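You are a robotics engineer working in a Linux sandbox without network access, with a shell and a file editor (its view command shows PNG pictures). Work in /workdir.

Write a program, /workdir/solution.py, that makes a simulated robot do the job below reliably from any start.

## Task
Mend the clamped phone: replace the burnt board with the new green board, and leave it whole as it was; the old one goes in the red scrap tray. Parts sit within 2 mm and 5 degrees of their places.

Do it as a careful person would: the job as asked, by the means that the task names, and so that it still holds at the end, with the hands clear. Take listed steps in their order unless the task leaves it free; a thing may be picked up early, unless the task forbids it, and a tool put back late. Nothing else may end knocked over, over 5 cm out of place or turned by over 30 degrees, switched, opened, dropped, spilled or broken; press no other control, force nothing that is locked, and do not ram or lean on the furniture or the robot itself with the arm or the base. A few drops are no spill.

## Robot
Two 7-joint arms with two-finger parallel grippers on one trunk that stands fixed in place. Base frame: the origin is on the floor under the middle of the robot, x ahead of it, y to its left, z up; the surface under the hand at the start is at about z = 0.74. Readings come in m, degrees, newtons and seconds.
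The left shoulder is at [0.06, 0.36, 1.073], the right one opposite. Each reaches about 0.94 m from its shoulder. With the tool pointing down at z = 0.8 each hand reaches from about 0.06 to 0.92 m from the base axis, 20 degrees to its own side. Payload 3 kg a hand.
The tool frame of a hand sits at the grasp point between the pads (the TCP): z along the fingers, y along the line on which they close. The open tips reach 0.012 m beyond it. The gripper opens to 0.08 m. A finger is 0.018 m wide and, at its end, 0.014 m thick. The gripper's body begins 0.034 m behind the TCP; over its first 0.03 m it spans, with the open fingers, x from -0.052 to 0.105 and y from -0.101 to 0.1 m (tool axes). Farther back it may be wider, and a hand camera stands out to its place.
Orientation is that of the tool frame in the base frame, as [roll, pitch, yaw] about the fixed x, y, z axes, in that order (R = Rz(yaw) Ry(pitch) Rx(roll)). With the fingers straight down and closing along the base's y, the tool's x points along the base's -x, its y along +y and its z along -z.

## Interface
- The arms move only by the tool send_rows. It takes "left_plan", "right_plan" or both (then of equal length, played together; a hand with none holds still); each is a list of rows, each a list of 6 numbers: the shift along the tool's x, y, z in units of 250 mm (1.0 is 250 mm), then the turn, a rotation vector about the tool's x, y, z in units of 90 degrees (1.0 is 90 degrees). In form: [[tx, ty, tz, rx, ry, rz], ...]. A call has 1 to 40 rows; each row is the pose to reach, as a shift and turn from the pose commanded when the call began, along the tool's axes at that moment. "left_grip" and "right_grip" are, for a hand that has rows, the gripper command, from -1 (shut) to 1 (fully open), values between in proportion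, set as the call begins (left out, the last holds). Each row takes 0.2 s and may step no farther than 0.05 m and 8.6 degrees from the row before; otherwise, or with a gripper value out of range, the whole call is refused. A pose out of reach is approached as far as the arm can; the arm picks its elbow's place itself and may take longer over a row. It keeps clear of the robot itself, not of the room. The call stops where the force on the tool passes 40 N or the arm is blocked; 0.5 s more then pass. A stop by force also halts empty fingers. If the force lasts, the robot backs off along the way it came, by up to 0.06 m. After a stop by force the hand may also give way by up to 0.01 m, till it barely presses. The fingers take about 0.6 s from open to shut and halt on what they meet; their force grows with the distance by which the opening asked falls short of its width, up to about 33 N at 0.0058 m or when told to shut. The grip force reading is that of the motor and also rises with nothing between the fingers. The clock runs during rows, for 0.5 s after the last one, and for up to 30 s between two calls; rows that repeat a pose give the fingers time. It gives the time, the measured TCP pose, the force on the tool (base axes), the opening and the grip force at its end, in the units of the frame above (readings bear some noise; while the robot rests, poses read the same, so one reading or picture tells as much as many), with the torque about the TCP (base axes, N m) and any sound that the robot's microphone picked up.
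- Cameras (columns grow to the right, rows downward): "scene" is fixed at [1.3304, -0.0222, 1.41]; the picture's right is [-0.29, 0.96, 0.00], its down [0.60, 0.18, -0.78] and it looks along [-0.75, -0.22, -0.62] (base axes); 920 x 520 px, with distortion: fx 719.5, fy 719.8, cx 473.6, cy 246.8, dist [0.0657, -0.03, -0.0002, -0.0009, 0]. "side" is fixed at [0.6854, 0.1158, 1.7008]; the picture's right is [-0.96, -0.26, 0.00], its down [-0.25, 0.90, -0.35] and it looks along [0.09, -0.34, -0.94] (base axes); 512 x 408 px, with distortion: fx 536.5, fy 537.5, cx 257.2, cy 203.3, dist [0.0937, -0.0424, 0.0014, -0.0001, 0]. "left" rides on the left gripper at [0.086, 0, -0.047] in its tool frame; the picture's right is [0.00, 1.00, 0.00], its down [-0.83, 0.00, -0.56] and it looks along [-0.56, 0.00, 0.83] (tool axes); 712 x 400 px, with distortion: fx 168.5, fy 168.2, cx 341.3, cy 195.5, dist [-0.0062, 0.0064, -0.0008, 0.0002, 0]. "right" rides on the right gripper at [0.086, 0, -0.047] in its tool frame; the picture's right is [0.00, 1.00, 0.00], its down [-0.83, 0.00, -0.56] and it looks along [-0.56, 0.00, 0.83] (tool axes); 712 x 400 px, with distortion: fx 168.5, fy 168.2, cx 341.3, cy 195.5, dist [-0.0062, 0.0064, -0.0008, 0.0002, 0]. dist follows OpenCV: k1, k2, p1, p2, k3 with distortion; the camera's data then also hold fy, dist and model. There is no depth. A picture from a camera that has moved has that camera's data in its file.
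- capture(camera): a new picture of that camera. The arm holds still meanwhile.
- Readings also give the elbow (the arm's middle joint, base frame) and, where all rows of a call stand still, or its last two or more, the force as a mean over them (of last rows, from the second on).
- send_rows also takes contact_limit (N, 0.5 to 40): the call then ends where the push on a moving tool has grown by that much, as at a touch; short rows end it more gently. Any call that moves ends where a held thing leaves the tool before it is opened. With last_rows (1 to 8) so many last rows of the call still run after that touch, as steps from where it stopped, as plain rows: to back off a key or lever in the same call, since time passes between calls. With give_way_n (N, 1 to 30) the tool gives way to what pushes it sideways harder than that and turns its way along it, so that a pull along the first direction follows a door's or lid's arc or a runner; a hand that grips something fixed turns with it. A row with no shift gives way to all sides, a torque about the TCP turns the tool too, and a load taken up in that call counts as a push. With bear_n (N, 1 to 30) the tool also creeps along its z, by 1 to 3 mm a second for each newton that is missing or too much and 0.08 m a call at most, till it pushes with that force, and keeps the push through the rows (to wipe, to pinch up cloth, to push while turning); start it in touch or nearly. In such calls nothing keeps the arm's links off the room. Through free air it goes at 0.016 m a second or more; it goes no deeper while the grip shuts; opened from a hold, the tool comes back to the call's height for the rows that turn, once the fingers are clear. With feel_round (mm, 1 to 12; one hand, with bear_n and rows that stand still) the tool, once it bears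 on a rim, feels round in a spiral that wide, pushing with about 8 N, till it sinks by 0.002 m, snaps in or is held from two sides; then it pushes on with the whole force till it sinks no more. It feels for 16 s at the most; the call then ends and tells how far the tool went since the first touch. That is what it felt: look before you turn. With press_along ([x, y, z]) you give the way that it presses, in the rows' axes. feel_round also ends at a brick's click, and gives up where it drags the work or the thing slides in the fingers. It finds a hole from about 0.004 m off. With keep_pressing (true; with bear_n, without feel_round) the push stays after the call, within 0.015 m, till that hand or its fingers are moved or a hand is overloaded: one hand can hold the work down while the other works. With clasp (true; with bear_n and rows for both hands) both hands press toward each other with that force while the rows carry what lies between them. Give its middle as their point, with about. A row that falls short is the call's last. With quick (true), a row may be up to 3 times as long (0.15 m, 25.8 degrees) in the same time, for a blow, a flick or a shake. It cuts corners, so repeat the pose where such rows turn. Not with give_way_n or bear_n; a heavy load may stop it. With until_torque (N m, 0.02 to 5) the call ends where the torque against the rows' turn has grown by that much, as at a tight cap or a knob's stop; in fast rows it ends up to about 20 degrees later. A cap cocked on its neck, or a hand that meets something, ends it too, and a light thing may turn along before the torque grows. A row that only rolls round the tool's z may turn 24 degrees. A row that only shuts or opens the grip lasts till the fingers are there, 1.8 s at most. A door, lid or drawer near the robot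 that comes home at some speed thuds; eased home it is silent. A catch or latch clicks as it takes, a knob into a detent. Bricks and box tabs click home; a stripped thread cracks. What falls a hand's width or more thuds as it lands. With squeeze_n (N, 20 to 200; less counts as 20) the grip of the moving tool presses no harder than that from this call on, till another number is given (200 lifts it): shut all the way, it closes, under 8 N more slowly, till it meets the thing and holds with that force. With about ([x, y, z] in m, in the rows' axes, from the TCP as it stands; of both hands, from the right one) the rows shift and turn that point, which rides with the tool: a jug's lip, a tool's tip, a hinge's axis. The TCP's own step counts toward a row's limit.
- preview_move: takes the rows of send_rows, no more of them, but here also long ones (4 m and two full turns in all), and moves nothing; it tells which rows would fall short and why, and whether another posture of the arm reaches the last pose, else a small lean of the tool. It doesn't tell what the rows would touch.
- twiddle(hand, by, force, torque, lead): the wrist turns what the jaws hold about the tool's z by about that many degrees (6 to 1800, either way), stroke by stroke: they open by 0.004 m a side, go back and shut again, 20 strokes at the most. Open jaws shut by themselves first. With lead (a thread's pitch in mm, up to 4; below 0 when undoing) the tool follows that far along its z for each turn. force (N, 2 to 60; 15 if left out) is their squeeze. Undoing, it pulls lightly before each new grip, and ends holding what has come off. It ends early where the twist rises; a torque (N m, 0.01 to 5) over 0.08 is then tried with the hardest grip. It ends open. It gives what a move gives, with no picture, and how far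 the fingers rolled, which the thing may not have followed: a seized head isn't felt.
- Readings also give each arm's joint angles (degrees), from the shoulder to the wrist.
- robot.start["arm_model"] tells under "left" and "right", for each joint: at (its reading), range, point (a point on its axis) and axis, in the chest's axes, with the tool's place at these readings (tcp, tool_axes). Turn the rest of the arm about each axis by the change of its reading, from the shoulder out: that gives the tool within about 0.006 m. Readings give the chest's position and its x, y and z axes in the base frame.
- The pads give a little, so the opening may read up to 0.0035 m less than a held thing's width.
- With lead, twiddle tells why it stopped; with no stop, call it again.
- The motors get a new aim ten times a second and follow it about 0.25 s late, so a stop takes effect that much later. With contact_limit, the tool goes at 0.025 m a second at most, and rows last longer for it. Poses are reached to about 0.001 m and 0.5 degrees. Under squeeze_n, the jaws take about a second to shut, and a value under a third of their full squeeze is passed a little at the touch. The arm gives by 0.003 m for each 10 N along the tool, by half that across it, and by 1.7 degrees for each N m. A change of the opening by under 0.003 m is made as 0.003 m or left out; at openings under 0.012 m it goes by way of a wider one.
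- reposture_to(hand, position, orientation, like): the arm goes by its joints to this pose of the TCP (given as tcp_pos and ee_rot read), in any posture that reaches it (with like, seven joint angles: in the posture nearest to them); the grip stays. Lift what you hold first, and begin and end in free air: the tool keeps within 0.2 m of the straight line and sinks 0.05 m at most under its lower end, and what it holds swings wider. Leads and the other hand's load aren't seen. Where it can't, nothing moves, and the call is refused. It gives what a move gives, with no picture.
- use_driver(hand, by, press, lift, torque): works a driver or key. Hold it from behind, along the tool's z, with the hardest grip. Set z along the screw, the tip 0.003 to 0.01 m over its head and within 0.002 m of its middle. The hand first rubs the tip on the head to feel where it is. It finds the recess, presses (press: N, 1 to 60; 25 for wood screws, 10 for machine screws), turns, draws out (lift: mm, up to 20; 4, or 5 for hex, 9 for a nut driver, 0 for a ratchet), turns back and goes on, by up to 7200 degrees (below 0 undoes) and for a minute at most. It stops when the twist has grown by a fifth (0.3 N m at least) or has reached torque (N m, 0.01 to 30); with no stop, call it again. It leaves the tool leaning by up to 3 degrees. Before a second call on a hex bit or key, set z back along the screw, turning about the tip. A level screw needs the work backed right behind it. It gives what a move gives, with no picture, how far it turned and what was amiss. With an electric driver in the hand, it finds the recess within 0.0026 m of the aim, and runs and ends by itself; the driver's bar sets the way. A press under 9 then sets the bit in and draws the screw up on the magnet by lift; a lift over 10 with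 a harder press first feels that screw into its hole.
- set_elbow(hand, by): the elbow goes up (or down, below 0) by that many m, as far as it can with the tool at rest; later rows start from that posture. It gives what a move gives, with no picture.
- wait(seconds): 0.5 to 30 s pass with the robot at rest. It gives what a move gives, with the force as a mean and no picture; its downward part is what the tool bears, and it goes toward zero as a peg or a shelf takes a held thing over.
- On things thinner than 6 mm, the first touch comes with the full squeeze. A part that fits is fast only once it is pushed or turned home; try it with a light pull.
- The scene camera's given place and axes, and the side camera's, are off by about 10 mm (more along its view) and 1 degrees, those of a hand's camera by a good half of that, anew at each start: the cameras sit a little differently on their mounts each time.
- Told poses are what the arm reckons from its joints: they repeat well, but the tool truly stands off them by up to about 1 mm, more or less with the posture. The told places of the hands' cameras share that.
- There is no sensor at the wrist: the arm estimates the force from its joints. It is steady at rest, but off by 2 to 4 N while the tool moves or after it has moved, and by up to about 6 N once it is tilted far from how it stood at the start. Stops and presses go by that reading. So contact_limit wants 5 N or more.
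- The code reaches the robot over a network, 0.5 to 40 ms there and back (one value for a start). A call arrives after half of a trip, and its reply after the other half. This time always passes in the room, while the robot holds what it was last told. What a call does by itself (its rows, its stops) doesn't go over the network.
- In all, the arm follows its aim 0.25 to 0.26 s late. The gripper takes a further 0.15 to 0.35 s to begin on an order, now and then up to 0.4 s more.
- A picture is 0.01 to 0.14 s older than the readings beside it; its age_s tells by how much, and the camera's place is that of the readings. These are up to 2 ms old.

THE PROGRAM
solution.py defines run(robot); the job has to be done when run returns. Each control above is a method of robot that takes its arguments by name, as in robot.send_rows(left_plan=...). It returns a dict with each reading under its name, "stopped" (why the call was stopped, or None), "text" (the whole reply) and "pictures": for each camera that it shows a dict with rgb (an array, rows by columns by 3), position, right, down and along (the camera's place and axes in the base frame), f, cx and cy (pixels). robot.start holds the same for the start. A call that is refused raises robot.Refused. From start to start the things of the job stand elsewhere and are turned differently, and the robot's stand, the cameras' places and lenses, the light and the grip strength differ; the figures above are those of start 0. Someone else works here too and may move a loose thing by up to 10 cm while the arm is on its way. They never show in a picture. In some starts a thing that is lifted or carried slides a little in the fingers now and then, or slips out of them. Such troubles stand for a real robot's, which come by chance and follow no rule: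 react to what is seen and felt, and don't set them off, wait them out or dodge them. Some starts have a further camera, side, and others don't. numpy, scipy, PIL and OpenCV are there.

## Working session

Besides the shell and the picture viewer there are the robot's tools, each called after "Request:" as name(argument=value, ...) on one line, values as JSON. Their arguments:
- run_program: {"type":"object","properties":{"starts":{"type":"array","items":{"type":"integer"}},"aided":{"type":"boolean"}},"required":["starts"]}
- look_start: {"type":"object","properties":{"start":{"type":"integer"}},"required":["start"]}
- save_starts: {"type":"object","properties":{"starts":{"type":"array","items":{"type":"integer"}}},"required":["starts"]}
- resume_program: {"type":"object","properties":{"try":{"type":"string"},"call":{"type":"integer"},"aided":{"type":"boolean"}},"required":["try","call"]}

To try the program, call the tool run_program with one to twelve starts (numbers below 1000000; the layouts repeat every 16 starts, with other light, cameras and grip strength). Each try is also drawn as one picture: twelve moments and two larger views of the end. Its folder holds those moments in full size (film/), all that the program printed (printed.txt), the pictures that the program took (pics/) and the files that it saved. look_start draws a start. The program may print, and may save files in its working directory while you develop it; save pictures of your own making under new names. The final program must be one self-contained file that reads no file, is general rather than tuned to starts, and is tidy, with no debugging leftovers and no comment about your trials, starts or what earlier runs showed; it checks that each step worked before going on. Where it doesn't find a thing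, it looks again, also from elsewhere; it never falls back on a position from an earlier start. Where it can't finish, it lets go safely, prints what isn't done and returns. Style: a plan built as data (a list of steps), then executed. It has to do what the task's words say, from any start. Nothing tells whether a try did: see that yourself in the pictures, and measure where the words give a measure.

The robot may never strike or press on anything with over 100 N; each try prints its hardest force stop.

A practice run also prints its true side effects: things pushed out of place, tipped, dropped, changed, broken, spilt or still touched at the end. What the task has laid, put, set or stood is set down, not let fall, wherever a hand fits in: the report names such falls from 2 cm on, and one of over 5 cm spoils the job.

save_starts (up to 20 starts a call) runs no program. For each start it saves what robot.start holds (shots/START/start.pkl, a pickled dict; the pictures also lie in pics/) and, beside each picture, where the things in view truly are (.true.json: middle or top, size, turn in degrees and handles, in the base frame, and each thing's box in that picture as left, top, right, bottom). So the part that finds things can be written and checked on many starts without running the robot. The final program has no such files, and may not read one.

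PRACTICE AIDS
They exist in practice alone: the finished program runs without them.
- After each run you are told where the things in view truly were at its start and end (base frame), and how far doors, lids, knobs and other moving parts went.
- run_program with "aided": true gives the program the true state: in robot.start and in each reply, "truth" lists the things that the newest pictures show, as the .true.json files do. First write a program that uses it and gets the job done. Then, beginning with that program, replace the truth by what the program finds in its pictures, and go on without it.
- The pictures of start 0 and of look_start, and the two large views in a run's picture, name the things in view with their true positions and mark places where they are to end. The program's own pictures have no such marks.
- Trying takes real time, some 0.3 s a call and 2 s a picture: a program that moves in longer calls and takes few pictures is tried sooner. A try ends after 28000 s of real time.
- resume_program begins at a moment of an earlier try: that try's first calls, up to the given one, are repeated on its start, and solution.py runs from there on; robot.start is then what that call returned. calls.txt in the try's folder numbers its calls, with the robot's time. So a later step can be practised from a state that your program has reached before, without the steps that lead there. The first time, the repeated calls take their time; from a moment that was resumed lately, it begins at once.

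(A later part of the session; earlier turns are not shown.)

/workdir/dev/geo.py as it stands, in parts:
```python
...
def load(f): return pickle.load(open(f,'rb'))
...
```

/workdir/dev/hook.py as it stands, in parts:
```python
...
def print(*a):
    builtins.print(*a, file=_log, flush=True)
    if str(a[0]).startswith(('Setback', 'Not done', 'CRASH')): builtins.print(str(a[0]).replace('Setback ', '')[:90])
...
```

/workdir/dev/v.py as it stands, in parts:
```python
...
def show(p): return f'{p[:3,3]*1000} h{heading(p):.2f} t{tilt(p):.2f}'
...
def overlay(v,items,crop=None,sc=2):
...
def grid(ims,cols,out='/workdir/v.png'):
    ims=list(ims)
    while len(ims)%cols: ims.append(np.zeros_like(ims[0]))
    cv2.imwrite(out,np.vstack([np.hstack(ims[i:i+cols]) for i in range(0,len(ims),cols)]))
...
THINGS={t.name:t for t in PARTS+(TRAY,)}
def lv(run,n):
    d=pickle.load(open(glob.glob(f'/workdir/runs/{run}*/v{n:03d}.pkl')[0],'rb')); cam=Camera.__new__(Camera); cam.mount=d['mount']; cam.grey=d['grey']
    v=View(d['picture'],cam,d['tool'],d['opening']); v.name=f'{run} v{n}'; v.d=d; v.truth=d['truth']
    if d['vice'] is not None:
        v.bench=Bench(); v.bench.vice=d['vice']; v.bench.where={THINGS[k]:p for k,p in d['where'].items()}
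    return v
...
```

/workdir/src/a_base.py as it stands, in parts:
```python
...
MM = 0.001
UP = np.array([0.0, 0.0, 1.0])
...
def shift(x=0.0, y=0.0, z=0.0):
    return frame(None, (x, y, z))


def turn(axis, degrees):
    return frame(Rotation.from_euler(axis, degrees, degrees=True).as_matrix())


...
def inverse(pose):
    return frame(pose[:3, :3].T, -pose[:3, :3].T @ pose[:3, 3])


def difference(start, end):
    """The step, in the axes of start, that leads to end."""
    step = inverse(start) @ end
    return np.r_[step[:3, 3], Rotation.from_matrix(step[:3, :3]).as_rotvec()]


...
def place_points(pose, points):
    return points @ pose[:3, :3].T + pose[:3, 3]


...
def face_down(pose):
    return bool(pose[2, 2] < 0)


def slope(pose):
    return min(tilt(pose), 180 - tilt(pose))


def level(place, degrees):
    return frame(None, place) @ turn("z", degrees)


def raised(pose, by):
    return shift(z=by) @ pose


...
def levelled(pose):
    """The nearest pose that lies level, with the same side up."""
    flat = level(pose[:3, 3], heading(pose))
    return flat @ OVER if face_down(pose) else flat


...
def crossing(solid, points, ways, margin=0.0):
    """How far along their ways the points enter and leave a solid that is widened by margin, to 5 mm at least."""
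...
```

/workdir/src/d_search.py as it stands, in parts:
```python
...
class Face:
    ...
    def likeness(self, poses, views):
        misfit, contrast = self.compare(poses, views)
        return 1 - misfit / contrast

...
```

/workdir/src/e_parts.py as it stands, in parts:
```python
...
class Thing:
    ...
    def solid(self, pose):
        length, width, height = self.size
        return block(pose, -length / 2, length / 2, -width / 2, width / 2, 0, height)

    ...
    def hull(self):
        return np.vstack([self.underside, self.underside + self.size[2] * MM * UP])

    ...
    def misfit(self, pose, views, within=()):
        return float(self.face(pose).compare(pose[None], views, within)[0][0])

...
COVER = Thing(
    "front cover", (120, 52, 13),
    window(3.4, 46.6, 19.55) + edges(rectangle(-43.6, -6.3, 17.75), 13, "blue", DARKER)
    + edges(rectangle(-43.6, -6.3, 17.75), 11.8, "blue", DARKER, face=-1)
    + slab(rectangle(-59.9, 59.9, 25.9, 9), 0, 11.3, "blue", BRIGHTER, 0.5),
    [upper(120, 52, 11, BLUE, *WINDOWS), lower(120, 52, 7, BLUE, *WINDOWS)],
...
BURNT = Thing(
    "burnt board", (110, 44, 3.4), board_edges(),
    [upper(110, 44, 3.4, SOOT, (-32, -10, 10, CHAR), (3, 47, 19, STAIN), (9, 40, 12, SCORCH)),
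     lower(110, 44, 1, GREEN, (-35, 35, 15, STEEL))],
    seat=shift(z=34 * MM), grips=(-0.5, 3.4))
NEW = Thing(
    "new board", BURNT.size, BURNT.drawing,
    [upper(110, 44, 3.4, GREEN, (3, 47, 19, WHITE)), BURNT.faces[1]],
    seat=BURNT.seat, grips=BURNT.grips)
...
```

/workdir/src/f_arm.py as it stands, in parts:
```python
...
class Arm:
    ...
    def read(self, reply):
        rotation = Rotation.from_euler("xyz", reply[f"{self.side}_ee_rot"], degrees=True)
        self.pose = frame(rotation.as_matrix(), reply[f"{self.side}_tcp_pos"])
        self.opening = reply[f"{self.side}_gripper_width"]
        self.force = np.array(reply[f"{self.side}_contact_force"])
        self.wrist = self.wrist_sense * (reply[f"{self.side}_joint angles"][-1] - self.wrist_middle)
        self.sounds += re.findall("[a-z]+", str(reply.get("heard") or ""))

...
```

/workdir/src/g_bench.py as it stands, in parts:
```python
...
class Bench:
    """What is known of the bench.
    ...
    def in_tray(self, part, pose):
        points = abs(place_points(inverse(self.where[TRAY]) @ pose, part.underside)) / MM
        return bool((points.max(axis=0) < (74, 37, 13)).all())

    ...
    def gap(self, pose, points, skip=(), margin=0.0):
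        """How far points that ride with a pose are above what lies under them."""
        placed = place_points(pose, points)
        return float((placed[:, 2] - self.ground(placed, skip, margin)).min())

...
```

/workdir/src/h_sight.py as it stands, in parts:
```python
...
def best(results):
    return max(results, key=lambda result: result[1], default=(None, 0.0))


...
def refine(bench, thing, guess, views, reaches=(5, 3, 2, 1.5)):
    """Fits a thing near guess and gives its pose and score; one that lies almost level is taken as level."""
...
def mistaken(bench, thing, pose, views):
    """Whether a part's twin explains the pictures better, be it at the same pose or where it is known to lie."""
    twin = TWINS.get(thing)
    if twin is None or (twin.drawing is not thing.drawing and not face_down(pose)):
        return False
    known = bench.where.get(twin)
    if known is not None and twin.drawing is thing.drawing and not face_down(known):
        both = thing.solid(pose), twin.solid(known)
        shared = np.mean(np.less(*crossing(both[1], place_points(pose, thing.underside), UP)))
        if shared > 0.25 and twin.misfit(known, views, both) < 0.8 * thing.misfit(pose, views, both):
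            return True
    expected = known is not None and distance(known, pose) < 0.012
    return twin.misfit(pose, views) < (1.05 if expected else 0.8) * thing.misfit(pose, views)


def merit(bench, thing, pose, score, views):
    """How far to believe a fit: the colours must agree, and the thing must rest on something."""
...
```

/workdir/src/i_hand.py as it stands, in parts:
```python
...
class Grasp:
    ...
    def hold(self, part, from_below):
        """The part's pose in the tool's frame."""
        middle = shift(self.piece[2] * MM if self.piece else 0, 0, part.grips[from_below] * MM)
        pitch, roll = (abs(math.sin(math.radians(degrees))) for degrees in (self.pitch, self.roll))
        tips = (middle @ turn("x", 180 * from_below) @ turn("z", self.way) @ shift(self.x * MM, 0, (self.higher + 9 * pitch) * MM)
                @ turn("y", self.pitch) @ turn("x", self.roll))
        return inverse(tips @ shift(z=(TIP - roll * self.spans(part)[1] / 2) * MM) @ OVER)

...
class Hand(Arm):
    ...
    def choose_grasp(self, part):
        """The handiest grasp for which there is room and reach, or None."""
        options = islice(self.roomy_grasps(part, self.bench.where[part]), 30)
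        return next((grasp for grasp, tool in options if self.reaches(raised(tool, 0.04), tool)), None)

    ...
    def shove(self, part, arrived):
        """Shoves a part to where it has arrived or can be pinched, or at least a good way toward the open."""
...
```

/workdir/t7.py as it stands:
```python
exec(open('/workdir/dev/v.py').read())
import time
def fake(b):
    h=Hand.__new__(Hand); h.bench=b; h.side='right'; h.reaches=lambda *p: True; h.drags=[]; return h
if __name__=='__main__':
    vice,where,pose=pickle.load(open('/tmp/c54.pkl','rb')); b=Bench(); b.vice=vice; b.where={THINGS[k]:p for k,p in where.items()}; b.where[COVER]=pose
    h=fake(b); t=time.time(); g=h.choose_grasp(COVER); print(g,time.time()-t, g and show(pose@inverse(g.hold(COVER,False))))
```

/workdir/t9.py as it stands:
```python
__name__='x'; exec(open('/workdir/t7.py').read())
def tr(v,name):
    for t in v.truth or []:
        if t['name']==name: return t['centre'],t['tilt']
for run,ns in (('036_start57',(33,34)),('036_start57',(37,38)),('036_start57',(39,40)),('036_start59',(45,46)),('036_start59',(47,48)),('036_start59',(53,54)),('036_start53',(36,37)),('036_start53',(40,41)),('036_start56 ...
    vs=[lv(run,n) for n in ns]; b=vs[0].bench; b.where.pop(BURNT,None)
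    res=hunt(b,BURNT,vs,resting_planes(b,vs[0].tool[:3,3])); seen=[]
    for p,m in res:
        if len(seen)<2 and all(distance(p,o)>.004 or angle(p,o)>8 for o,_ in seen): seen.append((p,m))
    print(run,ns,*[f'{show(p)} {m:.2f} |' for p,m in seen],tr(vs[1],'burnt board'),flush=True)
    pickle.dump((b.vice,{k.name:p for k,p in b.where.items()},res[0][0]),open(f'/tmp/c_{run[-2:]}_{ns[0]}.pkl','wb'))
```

```bash
cd /workdir && sed -i 's/shared > 0.25 and/shared > 0.45 and/' src/h_sight.py && python3 t9.py | cut -c1-80 && cat > t11.py <<'E'
__name__='x'; exec(open('/workdir/t7.py').read())
def case(f,part):
    vice,where,pose=pickle.load(open(f,'rb')); b=Bench(); b.vice=vice; b.where={THINGS[k]:p for k,p in where.items()}; b.where[part]=pose; return b
class Stop(Exception): pass
def plan(b,part):
    h=fake(b); h.tried=[]; t=time.time(); g=h.choose_grasp(part); p=b.where[part]
    out=f'{part.name} {show(p)} '
    if g: return out+'GRASP '+' '.join(f'{k}={v:.1f}' if k != 'piece' else 'PIECE' for k, v in vars(g).items() if v)+f' tool t{slope(p@inverse(g.hold(part,face_down(p)))):.0f}'
    old=h.shove_path; log=[]
    def sp(part,way,l):
        r=old(part,way,l); log.append(f'{(way[:2]*l*1000).round()} {r and show(r[0])}'); return r
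    def tv(*a): raise Stop
    h.shove_path=sp; h.travel=tv
    try: h.shove(part,(lambda q: b.in_tray(part,q)) if part is BURNT else (lambda q: False))
    except Stop: pass
    except Setback as e: log.append(str(e))
    return out+'SHOVE '+' ; '.join(log)+f' {time.time()-t:.1f}s'
print(plan(case('/tmp/c54.pkl',COVER),COVER))
for c in ('59_47','53_36','56_40','56_46'): print(plan(case(f'/tmp/c_{c}.pkl',BURNT),BURNT))
b=case('/tmp/c_53_36.pkl',BURNT)
for Y,t in ((36,-45),(40,-33),(48,0),(58,0),(62,-23),(72,-14),(85,0),(97,13),(104,21),(140,-21),(160,20),(176,-24),(184,-21)):
  for other in (0,1):
    b=case('/tmp/c_53_36.pkl',BURNT); part=BURNT
    if not other:
        if Y>130: continue
        del b.where[NEW],b.where[BURNT]; part=NEW
    p=b.vice@shift(0,Y*MM,0.02)@turn('x',t); b.where[part]=p; b.where[part]=raised(p,-b.gap(p,part.hull[len(part.underside):],[part])-0.0016*math.cos(math.radians(t)) if abs(t)>6 else -b.gap(p,part.hull,[part]))
    print(Y,plan(b,part))
E
python3 t11.py
```

```text
036_start57 (33, 34) [ 638.51 -200.37  752.08] h90.60 t0.00 0.41 | [ 662.41 -212
036_start57 (37, 38) [ 957.01 -256.79  756.6 ] h90.80 t174.81 0.05 | [ 960.   -2
036_start57 (39, 40) [ 638.92 -199.83  751.92] h90.54 t0.00 0.33 | [ 638.46 -149
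036_start59 (45, 46) [ 732.38 -154.29  755.88] h-92.09 t114.46 0.05 | [ 590.79 -
036_start59 (47, 48) [ 673.73 -205.03  755.07] h94.82 t20.62 0.03 | [ 674.42 -20
036_start59 (53, 54) [ 515.35 -217.84  743.92] h117.66 t0.00 0.20 | [ 519.66 -21
036_start53 (36, 37) [ 788.53 -204.49  757.69] h89.92 t0.00 0.40 | [ 789.79 -204
036_start53 (40, 41) [ 671.87 -160.2   782.27] h-134.07 t133.17 0.07 | [ 700.43 
036_start56 (40, 41) [ 749.01 -202.89  744.33] h89.79 t9.35 0.10 | [ 749.57 -202
036_start56 (46, 47) [ 759.16 -149.54  749.69] h89.71 t9.20 0.43 | [ 759.22 -149
front cover [ 808.5  -183.77  774.91] h78.43 t41.43 GRASP way=90.0 x=8.0 higher=4.0 pitch=-41.4 room=7.0 PIECE tool t0
burnt board [ 673.73 -205.03  755.07] h94.82 t20.62 SHOVE [-3. 30.] [ 685.26 -277.37  773.72] h4.82 t180.00 0.8s
burnt board [ 788.53 -204.49  757.69] h89.92 t0.00 SHOVE [ -0. -50.] [ 788.63 -131.49  769.9 ] h179.92 t180.00 0.7s
burnt board [ 749.01 -202.89  744.33] h89.79 t9.35 SHOVE [ 0. 30.] [ 760.49 -270.96  761.3 ] h89.79 t180.00 0.9s
burnt board [ 759.16 -149.54  749.69] h89.71 t9.20 GRASP x=43.0 higher=3.0 roll=-4.6 room=2.5 tool t5
36 new board [ 800.03 -203.2   769.02] h89.96 t45.00 SHOVE [ 0. 50.] [ 798.78 -271.2   790.7 ] h89.96 t180.00 1.8s
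36 burnt board [ 800.03 -203.2   769.02] h89.96 t45.00 SHOVE [ 0. 50.] [ 798.78 -271.2   790.7 ] h89.96 t180.00 1.8s
40 new board [ 796.03 -203.2   761.62] h89.96 t33.00 SHOVE [ -0. -50.] [ 795.17 -130.2   769.9 ] h179.96 t180.00 1.9s
40 burnt board [ 796.03 -203.2   761.62] h89.96 t33.00 SHOVE [ -0. -50.] [ 795.17 -130.2   769.9 ] h179.96 t180.00 1.9s
48 new board [ 788.03 -203.19  777.8 ] h89.96 t0.00 SHOVE [ -0. -50.] [ 788.09 -135.19  769.9 ] h89.96 t180.00 0.7s
48 burnt board [ 788.03 -203.19  777.8 ] h89.96 t0.00 SHOVE [ -0. -50.] [ 788.09 -135.19  769.9 ] h89.96 t180.00 0.6s
58 new board [ 778.03 -203.19  757.  ] h89.96 t0.00 SHOVE [ 0. 50.] [ 777.98 -271.19  769.9 ] h89.96 t180.00 0.6s
58 burnt board [ 778.03 -203.19  757.  ] h89.96 t0.00 SHOVE [ 0. 50.] [ 777.98 -271.19  769.9 ] h89.96 t180.00 0.5s
62 new board [ 774.03 -203.18  751.79] h89.96 t23.00 SHOVE [ -0. -60.] [ 779.42 -135.19  769.9 ] h89.96 t180.00 2.8s
62 burnt board [ 774.03 -203.18  751.79] h89.96 t23.00 SHOVE [ -0. -60.] [ 779.42 -135.19  769.9 ] h89.96 t180.00 2.9s
72 new board [ 764.03 -203.18  748.27] h89.96 t14.00 SHOVE [ -0. -60.] [ 763.68 -135.18  760.7 ] h89.96 t180.00 2.8s
72 burnt board [ 764.03 -203.18  748.27] h89.96 t14.00 SHOVE [ -0. -60.] [ 763.68 -135.18  760.7 ] h89.96 t180.00 2.8s
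85 new board [ 751.03 -203.17  747.8 ] h89.96 t0.00 SHOVE [ -0. -60.] [ 751.09 -130.17  760.7 ] h179.96 t180.00 0.4s
85 burnt board [ 751.03 -203.17  762.48] h89.96 t0.00 GRASP room=7.0 tool t0
97 new board [ 739.03 -203.16  747.87] h89.96 t13.00 SHOVE [-20.   0.] None ; [ 0. 60.] [ 739.36 -276.16  760.7 ] h179.96 t180.00 2.2s
97 burnt board [ 739.03 -203.16  755.85] h89.96 t13.00 SHOVE [-30.   0.] None ; [ 0. 40.] [ 727.36 -271.15  773.85] h89.96 t180.00 1.7s
104 new board [ 732.03 -203.15  751.01] h89.96 t21.00 SHOVE [ 0. 30.] [ 726.59 -271.15  768.7 ] h89.96 t180.00 0.9s
104 burnt board [ 732.03 -203.15  758.49] h89.96 t21.00 GRASP higher=3.0 roll=-10.5 room=7.0 tool t10
140 burnt board [ 696.03 -203.12  758.52] h89.96 t21.00 SHOVE [30. -0.] None ; [ 0. 60.] [ 695.37 -271.12  775.09] h89.96 t180.00 2.1s
160 burnt board [ 676.03 -203.11  766.27] h89.96 t20.00 GRASP x=-8.0 higher=3.0 roll=-20.0 room=7.0 tool t0
176 burnt board [ 660.03 -203.1   757.26] h89.96 t24.00 SHOVE [-30.   0.] [ 698.13 -203.12  779.7 ] h89.96 t180.00 0.5s
184 burnt board [ 652.03 -203.09  756.02] h89.96 t21.00 SHOVE [-30.   0.] None ; the fingers can't get at the burnt board 0.8s
```

```bash
cd /workdir && cat > t10.py <<'E'
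__name__='x'; exec(open('/workdir/t7.py').read())
ims=[]
for run,ns,pose in (('036_start59',(47,48),level((.6809,-.2044,.7583),89.7)@turn('x',32)),('036_start56',(40,41),level((.7486,-.2027,.7538),90)@turn('x',-21))):
    vs=[lv(run,n) for n in ns]; b=vs[0].bench
    pose=best(refine(b,BURNT,q,vs) for q in (pose,levelled(pose)@turn('x',-difference(levelled(pose),pose)[3]*57.3)))
    pose,sc=pose
    k=b.where[NEW]; both=BURNT.solid(pose),NEW.solid(k)
    print(show(pose),sc,'shared',np.mean(np.less(*crossing(both[1], place_points(pose, BURNT.underside), UP))),NEW.misfit(k,vs,both),BURNT.misfit(pose,vs,both),'whole',NEW.misfit(pose,vs),BURNT.misfit(pose,vs),'like',BURNT.likeness(pose,vs),merit(b,BURNT,pose,sc,vs))
    ims+=[overlay(v,[(BURNT.drawing,pose)],(190,40,500,300),2) for v in vs]
grid(ims,2)
E
python3 t10.py
```

```text
[ 680.89 -204.4   758.36] h89.69 t32.03 0.818335833963082 shared 0.19130434782608696 0.009603376500308514 0.03205479308962822 whole 0.1734803318977356 0.1052328422665596 like 0.6132407784461975 0.268574255385956
[ 748.55 -202.73  753.83] h89.97 t21.15 0.8180171644703582 shared 0.19130434782608696 0.02368934080004692 0.015650521963834763 whole 0.17652207612991333 0.0852528065443039 like 0.5749966502189636 0.3847602052737193
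```

View /workdir/v.png

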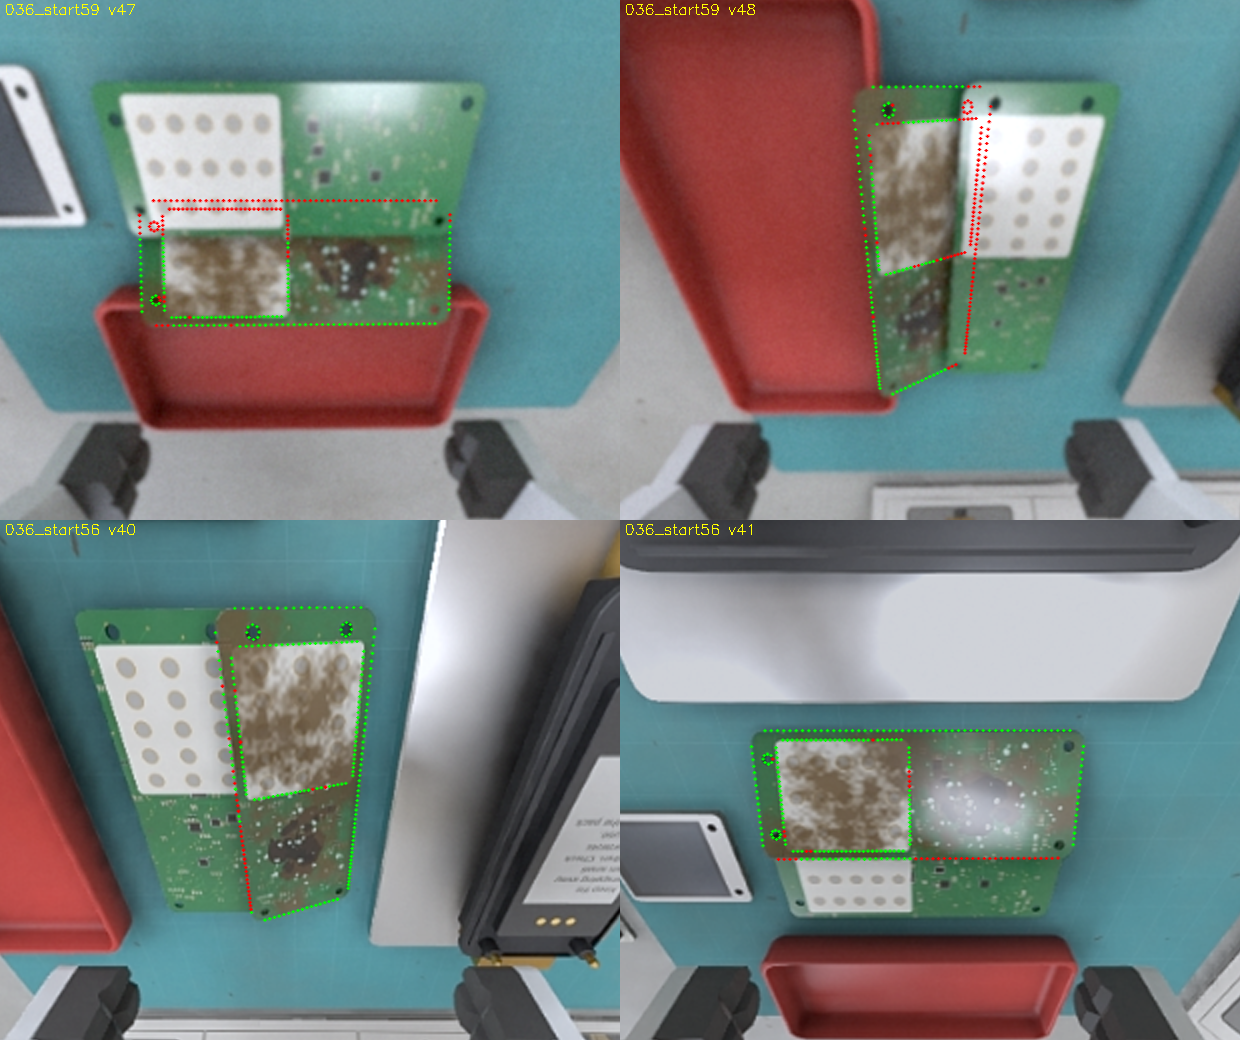

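```bash
cd /workdir && ls && wc -l src/*.py && cat build.sh && cat t9.py
```

```text
__pycache__
build.sh
dev
ed.py
flipbuild.sh
lg.sh
m_scene_a.png
m_scene_b.png
m_side.png
old
pics
runs
shots
solution.py
src
start0
t.py
t10.py
t11.py
t2.py
t3.py
t4.py
t5.py
t6.py
t7.py
t8.py
t9.py
v.png
v2.png
z1.png
z2.png
  122 src/a_base.py
  108 src/b_view.py
  174 src/c_edges.py
  109 src/d_search.py
  160 src/e_parts.py
  131 src/f_arm.py
  114 src/g_bench.py
  129 src/h_sight.py
  293 src/i_hand.py
  336 src/j_job.py
 1676 total
#!/bin/sh
# build.sh [extra files...]: solution.py from src, plus any dev files
cd /workdir; cat src/[a-z]_*.py "$@" > solution.py; python -m py_compile solution.py && wc -l solution.py
__name__='x'; exec(open('/workdir/t7.py').read())
def tr(v,name):
    for t in v.truth or []:
        if t['name']==name: return t['centre'],t['tilt']
for run,ns in (('036_start57',(33,34)),('036_start57',(37,38)),('036_start57',(39,40)),('036_start59',(45,46)),('036_start59',(47,48)),('036_start59',(53,54)),('036_start53',(36,37)),('036_start53',(40,41)),('036_start56',(40,41)),('036_start56',(46,47))):
    vs=[lv(run,n) for n in ns]; b=vs[0].bench; b.where.pop(BURNT,None)
    res=hunt(b,BURNT,vs,resting_planes(b,vs[0].tool[:3,3])); seen=[]
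    for p,m in res:
        if len(seen)<2 and all(distance(p,o)>.004 or angle(p,o)>8 for o,_ in seen): seen.append((p,m))
    print(run,ns,*[f'{show(p)} {m:.2f} |' for p,m in seen],tr(vs[1],'burnt board'),flush=True)
    pickle.dump((b.vice,{k.name:p for k,p in b.where.items()},res[0][0]),open(f'/tmp/c_{run[-2:]}_{ns[0]}.pkl','wb'))
```

```bash
cd /workdir && cat src/a_base.py src/b_view.py src/c_edges.py src/d_search.py
```

```text
import math
import re
from contextlib import suppress
from dataclasses import dataclass, field
from functools import cached_property, partial
from itertools import islice, product
from typing import Callable

import cv2
import numpy as np
from scipy.optimize import least_squares
from scipy.spatial.transform import Rotation

MM = 0.001
UP = np.array([0.0, 0.0, 1.0])


# ------------------------------------------------------------------ poses (4 x 4 matrices)

def frame(rotation=None, place=(0, 0, 0)):
    pose = np.eye(4)
    if rotation is not None:
        pose[:3, :3] = rotation
    pose[:3, 3] = place
    return pose


def shift(x=0.0, y=0.0, z=0.0):
    return frame(None, (x, y, z))


def turn(axis, degrees):
    return frame(Rotation.from_euler(axis, degrees, degrees=True).as_matrix())


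def nudge(step):
    """The pose of a step given as a shift and a rotation vector."""
    return frame(Rotation.from_rotvec(step[3:6]).as_matrix(), step[:3])


def inverse(pose):
    return frame(pose[:3, :3].T, -pose[:3, :3].T @ pose[:3, 3])


def difference(start, end):
    """The step, in the axes of start, that leads to end."""
    step = inverse(start) @ end
    return np.r_[step[:3, 3], Rotation.from_matrix(step[:3, :3]).as_rotvec()]


def between(start, end, share):
    return start @ nudge(share * difference(start, end))


def place_points(pose, points):
    return points @ pose[:3, :3].T + pose[:3, 3]


def heading(pose):
    return math.degrees(math.atan2(pose[1, 0], pose[0, 0]))


def tilt(pose):
    return math.degrees(math.acos(np.clip(pose[2, 2], -1, 1)))


def face_down(pose):
    return bool(pose[2, 2] < 0)


def slope(pose):
    return min(tilt(pose), 180 - tilt(pose))


def level(place, degrees):
    return frame(None, place) @ turn("z", degrees)


def raised(pose, by):
    return shift(z=by) @ pose


def at_height(pose, z):
    return raised(pose, z - pose[2, 3])


def distance(a, b):
    return float(np.linalg.norm(a[:3, 3] - b[:3, 3]))


def angle(a, b):
    return math.degrees(np.linalg.norm(difference(a, b)[3:]))


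OVER = turn("x", 180)


def levelled(pose):
    """The nearest pose that lies level, with the same side up."""
    flat = level(pose[:3, 3], heading(pose))
    return flat @ OVER if face_down(pose) else flat


def block(pose, x0, x1, y0, y1, z0, z1):
    """A solid: a pose with its low and high corner, which are given in mm."""
    return pose, np.array([x0, y0, z0]) * MM, np.array([x1, y1, z1]) * MM


def crossing(solid, points, ways, margin=0.0):
    """How far along their ways the points enter and leave a solid that is widened by margin, to 5 mm at least."""
    pose, low, high = solid
    start, ways = place_points(inverse(pose), points), ways @ pose[:3, :3]
    wider = np.maximum(margin, (0.005 - (high - low)) / 2) * (1, 1, 0)
    ways = np.where(abs(ways) < 1e-9, 1e-9, ways)
    a, b = (low - wider - start) / ways, (high + wider - start) / ways
    return np.minimum(a, b).max(axis=-1), np.maximum(a, b).min(axis=-1)


def lattice(x0, x1, y0, y1, z, spacing):
    """Points that cover a level rectangle given in mm."""
    xs, ys = (np.linspace(a, b, math.ceil(abs(b - a) / spacing) + 1) for a, b in ((x0, x1), (y0, y1)))
    return np.array([(x, y, z) for x in xs for y in ys]) * MM


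# ------------------------------------------------------------------ pictures

CHANNELS = {
    "light": (0.33, 0.34, 0.33),
    "white": (0.6, 0.0, 0.4),
    "blue": (0.0, -1.0, 1.0),
    "olive": (0.0, 1.0, -1.0),
    "brass": (0.6, 0.4, -1.0),
    "teal": (-1.0, 0.5, 0.5),
    "red": (1.0, -0.5, -0.5),
}


class Camera:
    """What stays the same between the pictures of one camera: its colour cast and its seat on the mount."""

    def __init__(self, picture):
        self.mount, self.calibrated = np.eye(4), False
        pixels = cv2.blur(picture["rgb"], (5, 5))[::4, ::4].reshape(-1, 3).astype(np.float32)
        pixels = pixels[(pixels.min(axis=1) > 40) & (pixels.max(axis=1) < 245)]
        self.grey = np.ones(3, np.float32)
        for spread in (0.35, 0.2, 0.12):
            even = pixels / self.grey
            plain = even.max(axis=1) - even.min(axis=1) < spread * even.mean(axis=1)
            if plain.sum() > 50:
                self.grey = np.median(pixels[plain] / pixels[plain].mean(axis=1, keepdims=True), axis=0)


class View:
    """One picture with its geometry; a hand's picture also knows where the fingers are."""

    def __init__(self, picture, camera, tool=None, opening=0.0):
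        self.picture, self.camera, self.tool, self.opening = picture, camera, tool, opening
        axes = np.column_stack([picture["right"], picture["down"], picture["along"]])
        self.told = frame(Rotation.from_matrix(axes).as_matrix(), picture["position"])
        rgb = picture["rgb"].astype(np.float32) / camera.grey
        self.rgb = (rgb / np.percentile(rgb[::4, ::4].mean(axis=2), 70)).astype(np.float32)
        self.channels = {}

    @property
    def pose(self):
        return self.told @ self.camera.mount

    def channel(self, name):
        if name not in self.channels:
            mix = cv2.GaussianBlur(self.rgb @ np.float32(CHANNELS[name]), (0, 0), 0.6)
            self.channels[name] = mix / (cv2.GaussianBlur(self.rgb.mean(axis=2), (0, 0), 10) + 0.15)
        return self.channels[name]

    def project(self, points, pose=None):
        pose = self.pose if pose is None else pose
        local = (points - pose[:3, 3]) @ pose[:3, :3]
        depth = np.maximum(local[..., 2], 1e-3)
        x, y = np.clip(local[..., 0] / depth, -2.6, 2.6), np.clip(local[..., 1] / depth, -2.6, 2.6)
        k1, k2, p1, p2, k3 = self.picture.get("dist", np.zeros(5))
        r2 = np.minimum(x * x + y * y, 1.5 * (self.picture["cx"] / self.picture["f"]) ** 2)
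        gain = 1 + r2 * (k1 + r2 * (k2 + r2 * k3))
        u = x * gain + 2 * p1 * x * y + p2 * (r2 + 2 * x * x)
        v = y * gain + 2 * p2 * x * y + p1 * (r2 + 2 * y * y)
        return np.stack([self.picture["f"] * u + self.picture["cx"],
                         self.picture.get("fy", self.picture["f"]) * v + self.picture["cy"]], axis=-1)

    @cached_property
    def clear(self):
        """1 where the picture shows the room, 0 on its rim and on the gripper."""
        mask = np.zeros(self.rgb.shape[:2], np.float32)
        mask[3:-3, 3:-3] = 1
        if self.tool is not None:
            inner = self.opening / 2 + MM
            solids = [box(-0.052, 0.032, -0.1, 0.1, -0.04, -0.034)]
            for side in (-1, 1):
                solids.append(box(-0.01, 0.01, side * inner, side * (inner + 0.015), -0.01, 0.013))
                solids.append(box(-0.012, 0.012, side * inner, side * (inner + 0.028), -0.036, -0.008))
            for corners in solids:
                outline = self.project(place_points(self.tool, corners)).astype(np.int32)
                cv2.fillConvexPoly(mask, cv2.convexHull(outline), 0)
        return mask

    @cached_property
    def room(self):
        return np.where(self.clear[..., None] > 0, self.rgb, np.float32(0.8))

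    @cached_property
    def traits(self):
        return traits(cv2.GaussianBlur(self.room, (0, 0), 0.9), 3.0)

    def shows(self, pixels):
        return sample(self.clear, pixels, cv2.BORDER_CONSTANT) > 0.99


def traits(rgb, grain):
    """Brightness, two measures of colour, and the detail that is finer than grain pixels."""
    mean = rgb.mean(axis=-1)
    light = np.log(mean + 0.25)
    red, blue = (np.clip((rgb[..., k] - rgb[..., 1]) / (mean + 0.15), -0.6, 0.6) for k in (0, 2))
    return np.stack([light, red, blue, light - cv2.GaussianBlur(light, (0, 0), grain)], axis=-1).astype(np.float32)


def box(x0, x1, y0, y1, z0, z1):
    return np.array(list(product((x0, x1), (y0, y1), (z0, z1))), float)


def sample(image, pixels, border=cv2.BORDER_REPLICATE):
    grid = pixels.reshape(len(pixels), -1, 2).astype(np.float32)
    values = cv2.remap(image, grid, None, cv2.INTER_LINEAR, borderMode=border)
    return values.reshape(pixels.shape[:-1] + image.shape[2:])


# ------------------------------------------------------------------ fitting a drawing's edges to pictures

BRIGHTER, DARKER, GROOVE = range(3)
FACE, BRINK, FOOT = range(3)


@dataclass
class Edges:
    """Points on the edges of a thing, each with the way out of the patch that it bounds.

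    look tells how the patch differs from what lies outside. when tells from where the edge counts: whenever
    its FACE is seen, as the BRINK of a hidden wall, or as the FOOT of a wall in view.
    """
    point: np.ndarray
    out: np.ndarray
    face: np.ndarray
    channel: np.ndarray
    look: np.ndarray
    when: np.ndarray
    weight: np.ndarray

    def __add__(self, other):
        return Edges(*(np.concatenate([a, b]) for a, b in zip(vars(self).values(), vars(other).values())))

    def __getitem__(self, chosen):
        return Edges(*(a[chosen] for a in vars(self).values()))

    def moved(self, pose):
        return Edges(place_points(pose, self.point), self.out @ pose[:3, :3].T, self.face @ pose[:3, :3].T,
                     self.channel, self.look, self.when, self.weight)


def edges(outline, z, channel, look, when=FACE, weight=1.0, face=1):
    """Edges from an outline (points and ways out, in mm) at the height z."""
    point, out = outline
    n = len(point)
    return Edges(np.c_[point, np.full(n, z)] * MM, np.c_[out, np.zeros(n)], np.tile(face * UP, (n, 1)),
                 np.full(n, channel), np.full(n, look), np.full(n, when), np.full(n, float(weight)))


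def line(start, end, out, spacing=2.0):
    n = max(2, round(math.dist(start, end) / spacing))
    return np.linspace(start, end, n), np.tile(np.array(out, float), (n, 1))


def circle(x, y, radius, n=8):
    turns = np.arange(n) * 2 * np.pi / n
    out = np.c_[np.cos(turns), np.sin(turns)]
    return (x, y) + radius * out, out


def joined(outlines):
    return tuple(np.concatenate(column) for column in zip(*outlines))


def rectangle(x0, x1, half, corner=1.5, spacing=2.0):
    """The straight sides of a rectangle that lies evenly about the x axis."""
    a, b, c = x0 + corner, x1 - corner, half - corner
    return joined([line((a, half), (b, half), (0, 1), spacing), line((a, -half), (b, -half), (0, -1), spacing),
                   line((x0, -c), (x0, c), (-1, 0), spacing), line((x1, -c), (x1, c), (1, 0), spacing)])


def slab(outline, bottom, top, channel, look, weight=1.0):
    """The edges that a slab's two rims give it against the background, seen from above or from below."""
    return (edges(outline, top, channel, look, BRINK, weight) + edges(outline, bottom, channel, look, FOOT, weight)
            + edges(outline, bottom, channel, look, BRINK, weight, -1) + edges(outline, top, channel, look, FOOT, weight, -1))


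@dataclass
class Matches:
    """The edges that a view should show, and the lines in the picture that were found for them."""
    view: View
    edges: Edges
    normal: np.ndarray
    target: np.ndarray
    strength: np.ndarray

    def misses(self, pose, mount):
        pixels = self.view.project(place_points(pose, self.edges.point), self.view.told @ mount)
        return np.einsum("ij,ij->i", pixels, self.normal) - self.target


def hidden(view, points, solids):
    behind = np.zeros(len(points), bool)
    for solid in solids:
        enter, leave = crossing(solid, points, view.pose[:3, 3] - points)
        behind |= (enter < leave) & (leave > 0.025) & (enter < 1)
    return behind


def match(view, drawing, pose, reach, solids=()):
    """Looks across each visible edge, up to reach pixels, for the line in the picture that belongs to it."""
    placed = drawing.moved(pose)
    sight = view.pose[:3, 3] - placed.point
    sight /= np.linalg.norm(sight, axis=1, keepdims=True)
    wall = np.einsum("ij,ij->i", sight, placed.out)
    pixel = view.project(placed.point)
    seen = np.choose(placed.when, [True, wall <= 0.02, wall > 0.02])
    seen &= (np.einsum("ij,ij->i", sight, placed.face) > 0.15) & view.shows(pixel)
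    seen &= ~hidden(view, placed.point, solids)
    if not seen.any():
        return None
    placed, pixel = placed[seen], pixel[seen]
    along = view.project(placed.point + MM * np.cross(placed.face, placed.out)) - pixel
    along /= np.linalg.norm(along, axis=1, keepdims=True) + 1e-9
    normal = along[:, ::-1] * (1, -1)
    outward = np.einsum("ij,ij->i", view.project(placed.point + MM * placed.out) - pixel, normal)
    normal *= np.where(outward < 0, -1, 1)[:, None]

    steps = np.arange(-reach - 2, reach + 2.01, 0.5)
    strip = (pixel[:, None, None] + steps[:, None, None] * normal[:, None, None]
             + np.array([-0.8, 0, 0.8])[:, None] * along[:, None, None])
    profile = np.zeros(strip.shape[:2])
    for name in set(placed.channel):
        rows = placed.channel == name
        profile[rows] = sample(view.channel(name), strip[rows]).mean(axis=2)
    fall = profile[:, 1:-5] - profile[:, 5:-1]
    hollow = (profile[:, :-6] + profile[:, 6:]) / 2 - profile[:, 3:-3]
    answer = np.choose(placed.look[:, None], [fall, -fall, 2 * hollow])
    before, here, after, offsets = answer[:, :-2], answer[:, 1:-1], answer[:, 2:], steps[4:-4]
    peaks = np.where((here >= before) & (here > after), np.sqrt(np.maximum(here, 0)), 0)
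    chosen = np.argmax(peaks * np.exp(-0.5 * (offsets / (0.8 * reach)) ** 2), axis=1)
    pick = np.arange(len(chosen)), chosen
    bend = np.minimum(before[pick] - 2 * here[pick] + after[pick], -1e-9)
    offset = offsets[chosen] + np.clip(0.25 * (before[pick] - after[pick]) / bend, -0.25, 0.25)
    strength = np.clip((peaks[pick] ** 2 - 0.025) / 0.075, 0, 1)
    return Matches(view, drawing[seen], normal, np.einsum("ij,ij->i", pixel, normal) + offset, strength)


def spread(x, y, z, roll, pitch, yaw):
    """How far a pose may be off, given in mm and degrees along its own axes."""
    return np.r_[np.array([x, y, z]) * MM, np.radians([roll, pitch, yaw])]


FREE = spread(10, 10, 10, 20, 20, 20)
LYING = spread(10, 10, 10, 0.03, 0.03, 10)
FIXED_HEIGHT = spread(10, 10, 0.01, 0.03, 0.03, 10)
MOUNT = spread(8, 8, 8, 0.7, 0.7, 0.7)


def fit(drawing, guess, views, leeway=FREE, reaches=(6, 4, 2.5, 1.5, 1.5), solids=(), calibrate=False):
    """The pose near guess at which the drawing lies on the pictures, and the share of its edges found there.

    With calibrate, the seat of the views' camera on its mount is fitted too.
    """
    pose, camera = guess, views[0].camera
    scales = np.r_[leeway, MOUNT] if calibrate else leeway
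    for reach in reaches:
        found = [m for m in (match(v, drawing, pose, reach, solids) for v in views) if m]
        if not found:
            return pose, 0.0
        trust = np.concatenate([m.strength * m.edges.weight for m in found])

        def misses(step):
            mounts = [m.view.camera.mount @ nudge(step[6:]) if calibrate else m.view.camera.mount for m in found]
            return np.concatenate([m.misses(pose @ nudge(step), mount) for m, mount in zip(found, mounts)])

        miss = misses(np.zeros(len(scales)))
        slopes = np.column_stack([(misses(1e-5 * unit) - miss) / 1e-5 for unit in np.eye(len(scales))])
        drift = difference(guess, pose)
        if calibrate:
            drift = np.r_[drift, difference(np.eye(4), camera.mount)]
        step = np.zeros(len(scales))
        for width in (reach, reach / 2, reach / 3, reach / 3):
            weight = trust / (1 + ((miss + slopes @ step) / width) ** 2)
            step = -np.linalg.solve(slopes.T @ (weight[:, None] * slopes) + np.diag(scales ** -2.0),
                                    slopes.T @ (weight * miss) + drift / scales ** 2)
        pose = pose @ nudge(step)
        if calibrate:
            camera.mount = camera.mount @ nudge(step[6:])
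    agree = np.exp(-0.5 * ((miss + slopes @ step) / 0.8) ** 2)
    return pose, float(trust @ agree / sum(m.edges.weight.sum() for m in found))


# ------------------------------------------------------------------ searching pictures for a coloured sketch

CELL = 1.5
COLOURS, DETAIL, SMOOTH = np.float32([(1, 1, 1, 0), (0.3, 0.7, 0.7, 2.5), (1, 1, 1, 5)])


@dataclass(eq=False)
class Face:
    """One side of a thing as coloured patches (x0, x1, half width, colour) on the x-y plane of pose.

    stress tells how much each of the traits counts.
    """
    pose: np.ndarray
    patches: list
    stress: np.ndarray = field(default_factory=COLOURS.copy)

    def stencil(self, degrees):
        """The traits of the patches, turned and painted on cells, and each cell's weight."""
        half = math.ceil(max(math.hypot(max(-x0, x1), width) for x0, x1, width, _ in self.patches) / CELL)
        steps = np.arange(-2 * half, 2 * half + 1) * CELL / 2
        u, v = np.meshgrid(steps, steps)
        c, s = math.cos(math.radians(degrees)), math.sin(math.radians(degrees))
        x, y = c * u + s * v, c * v - s * u
        paint = np.zeros(x.shape + (4,), np.float32)
        for x0, x1, width, colour in self.patches:
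            paint[(x >= x0) & (x <= x1) & (abs(y) <= width)] = (*colour, 1)
        paint = cv2.GaussianBlur(paint, (0, 0), 1.4)[::2, ::2]
        weight = paint[..., 3] ** 2 / (paint[..., 3] ** 2).sum()
        pattern = traits((paint[..., :3] + 1e-3) / (paint[..., 3:] + 1e-3), 1.7) * self.stress
        pattern[..., 0] -= (pattern[..., 0] * weight).sum()
        return pattern, weight

    @cached_property
    def dots(self):
        """Every other cell of the stencil: places in the thing's frame, traits and weights."""
        pattern, weight = self.stencil(0)
        rows, columns = 2 * np.array(np.nonzero(weight[::2, ::2] > 0.3 * weight.max()))
        places = (np.c_[columns, rows, 0 * rows] - len(weight) // 2 * np.array([1, 1, 0])) * CELL * MM
        return place_points(self.pose, places), pattern[rows, columns], weight[rows, columns] / weight[rows, columns].sum()

    def weighed(self, seen):
        """A picture's traits as they count for this face: to all but the tray, red is as good as the background."""
        if self.patches[-1][-1] != RED:
            seen[..., 1] = np.minimum(seen[..., 1], 0.26 - 0.73 * seen[..., 1])
        return seen * self.stress

    def compare(self, poses, views, within=()):
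        """For each of the thing's poses, how far the pictures differ from this face, and their joint contrast.

        Only what lies within the outlines of the given solids counts.
        """
        places, pattern, weight = self.dots
        placed = places @ poses[:, :3, :3].transpose(0, 2, 1) + poses[:, None, :3, 3]
        seen = self.weighed(np.array([sample(view.traits, view.project(placed)) for view in views]))
        seen[..., 0] -= (seen[..., 0] @ weight)[..., None]
        for solid in within:
            weight = weight * np.less(*crossing(solid, placed[0], UP))
        return [(squares.sum(axis=3) @ weight).mean(axis=0) for squares in ((seen - pattern) ** 2, seen ** 2 + pattern ** 2)]

    def likeness(self, poses, views):
        misfit, contrast = self.compare(poses, views)
        return 1 - misfit / contrast

    def search(self, view, planes, radius, turns, keep):
        """The thing's likeliest poses with this face on a plane, within radius of its origin, with their likeness."""
        stencils = [self.stencil(degrees) for degrees in turns]
        span = math.ceil(radius / (CELL * MM))
        found = []
        for plane in planes:
            image = self.weighed(plan_view(view, plane, span + len(stencils[0][1]) // 2))
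            light, energy = np.ascontiguousarray(image[..., 0]), (image ** 2).sum(axis=2)
            for degrees, (pattern, weight) in zip(turns, stencils):
                common = cv2.matchTemplate(image, pattern * weight[..., None], cv2.TM_CCORR)
                own = cv2.matchTemplate(energy, weight, cv2.TM_CCORR) - cv2.matchTemplate(light, weight, cv2.TM_CCORR) ** 2
                likeness = 2 * common / (own + (pattern ** 2 * weight[..., None]).sum())
                for _ in range(3):
                    _, peak, _, cell = cv2.minMaxLoc(likeness)
                    place = [(k - span) * CELL * MM for k in cell] + [0]
                    found.append((plane @ level(place, degrees) @ inverse(self.pose), peak))
                    cv2.circle(likeness, cell, 16, -1, -1)
        kept = []
        for pose, likeness in sorted(found, key=lambda result: -result[1]):
            if len(kept) < keep and all(distance(pose, other) > 0.025 or angle(pose, other) > 45 for other, _ in kept):
                kept.append((pose, likeness))
        return kept

    def settle(self, guess, views):
        """The likeliest pose in the wider surroundings of guess, which may lean any way."""
        chance = np.random.default_rng(0)
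        centre, scatter = np.zeros(6), np.diag(spread(7, 7, 12, 22, 22, 12) ** 2)
        for _ in range(12):
            steps = chance.multivariate_normal(centre, scatter, 150)
            poses = np.tile(np.eye(4), (len(steps), 1, 1))
            poses[:, :3, :3], poses[:, :3, 3] = Rotation.from_rotvec(steps[:, 3:]).as_matrix(), steps[:, :3]
            likeness = self.likeness(guess @ poses, views)
            elite = steps[np.argsort(-likeness)[:15]]
            scatter = 0.25 * scatter + 0.75 * (elite - centre).T @ (elite - centre) / len(elite)
            centre = elite.mean(axis=0)
        return guess @ nudge(elite[0])


def plan_view(view, pose, half):
    """The picture's traits as they would lie on the x-y plane of pose, half cells each way."""
    steps = np.arange(-2 * half, 2 * half + 1) * CELL * MM / 2
    x, y = np.meshgrid(steps, steps)
    pixels = view.project(place_points(pose, np.stack([x, y, np.zeros_like(x)], axis=-1)))
    return traits(cv2.GaussianBlur(sample(view.room, pixels), (0, 0), 1.0)[::2, ::2], 1.7)
```

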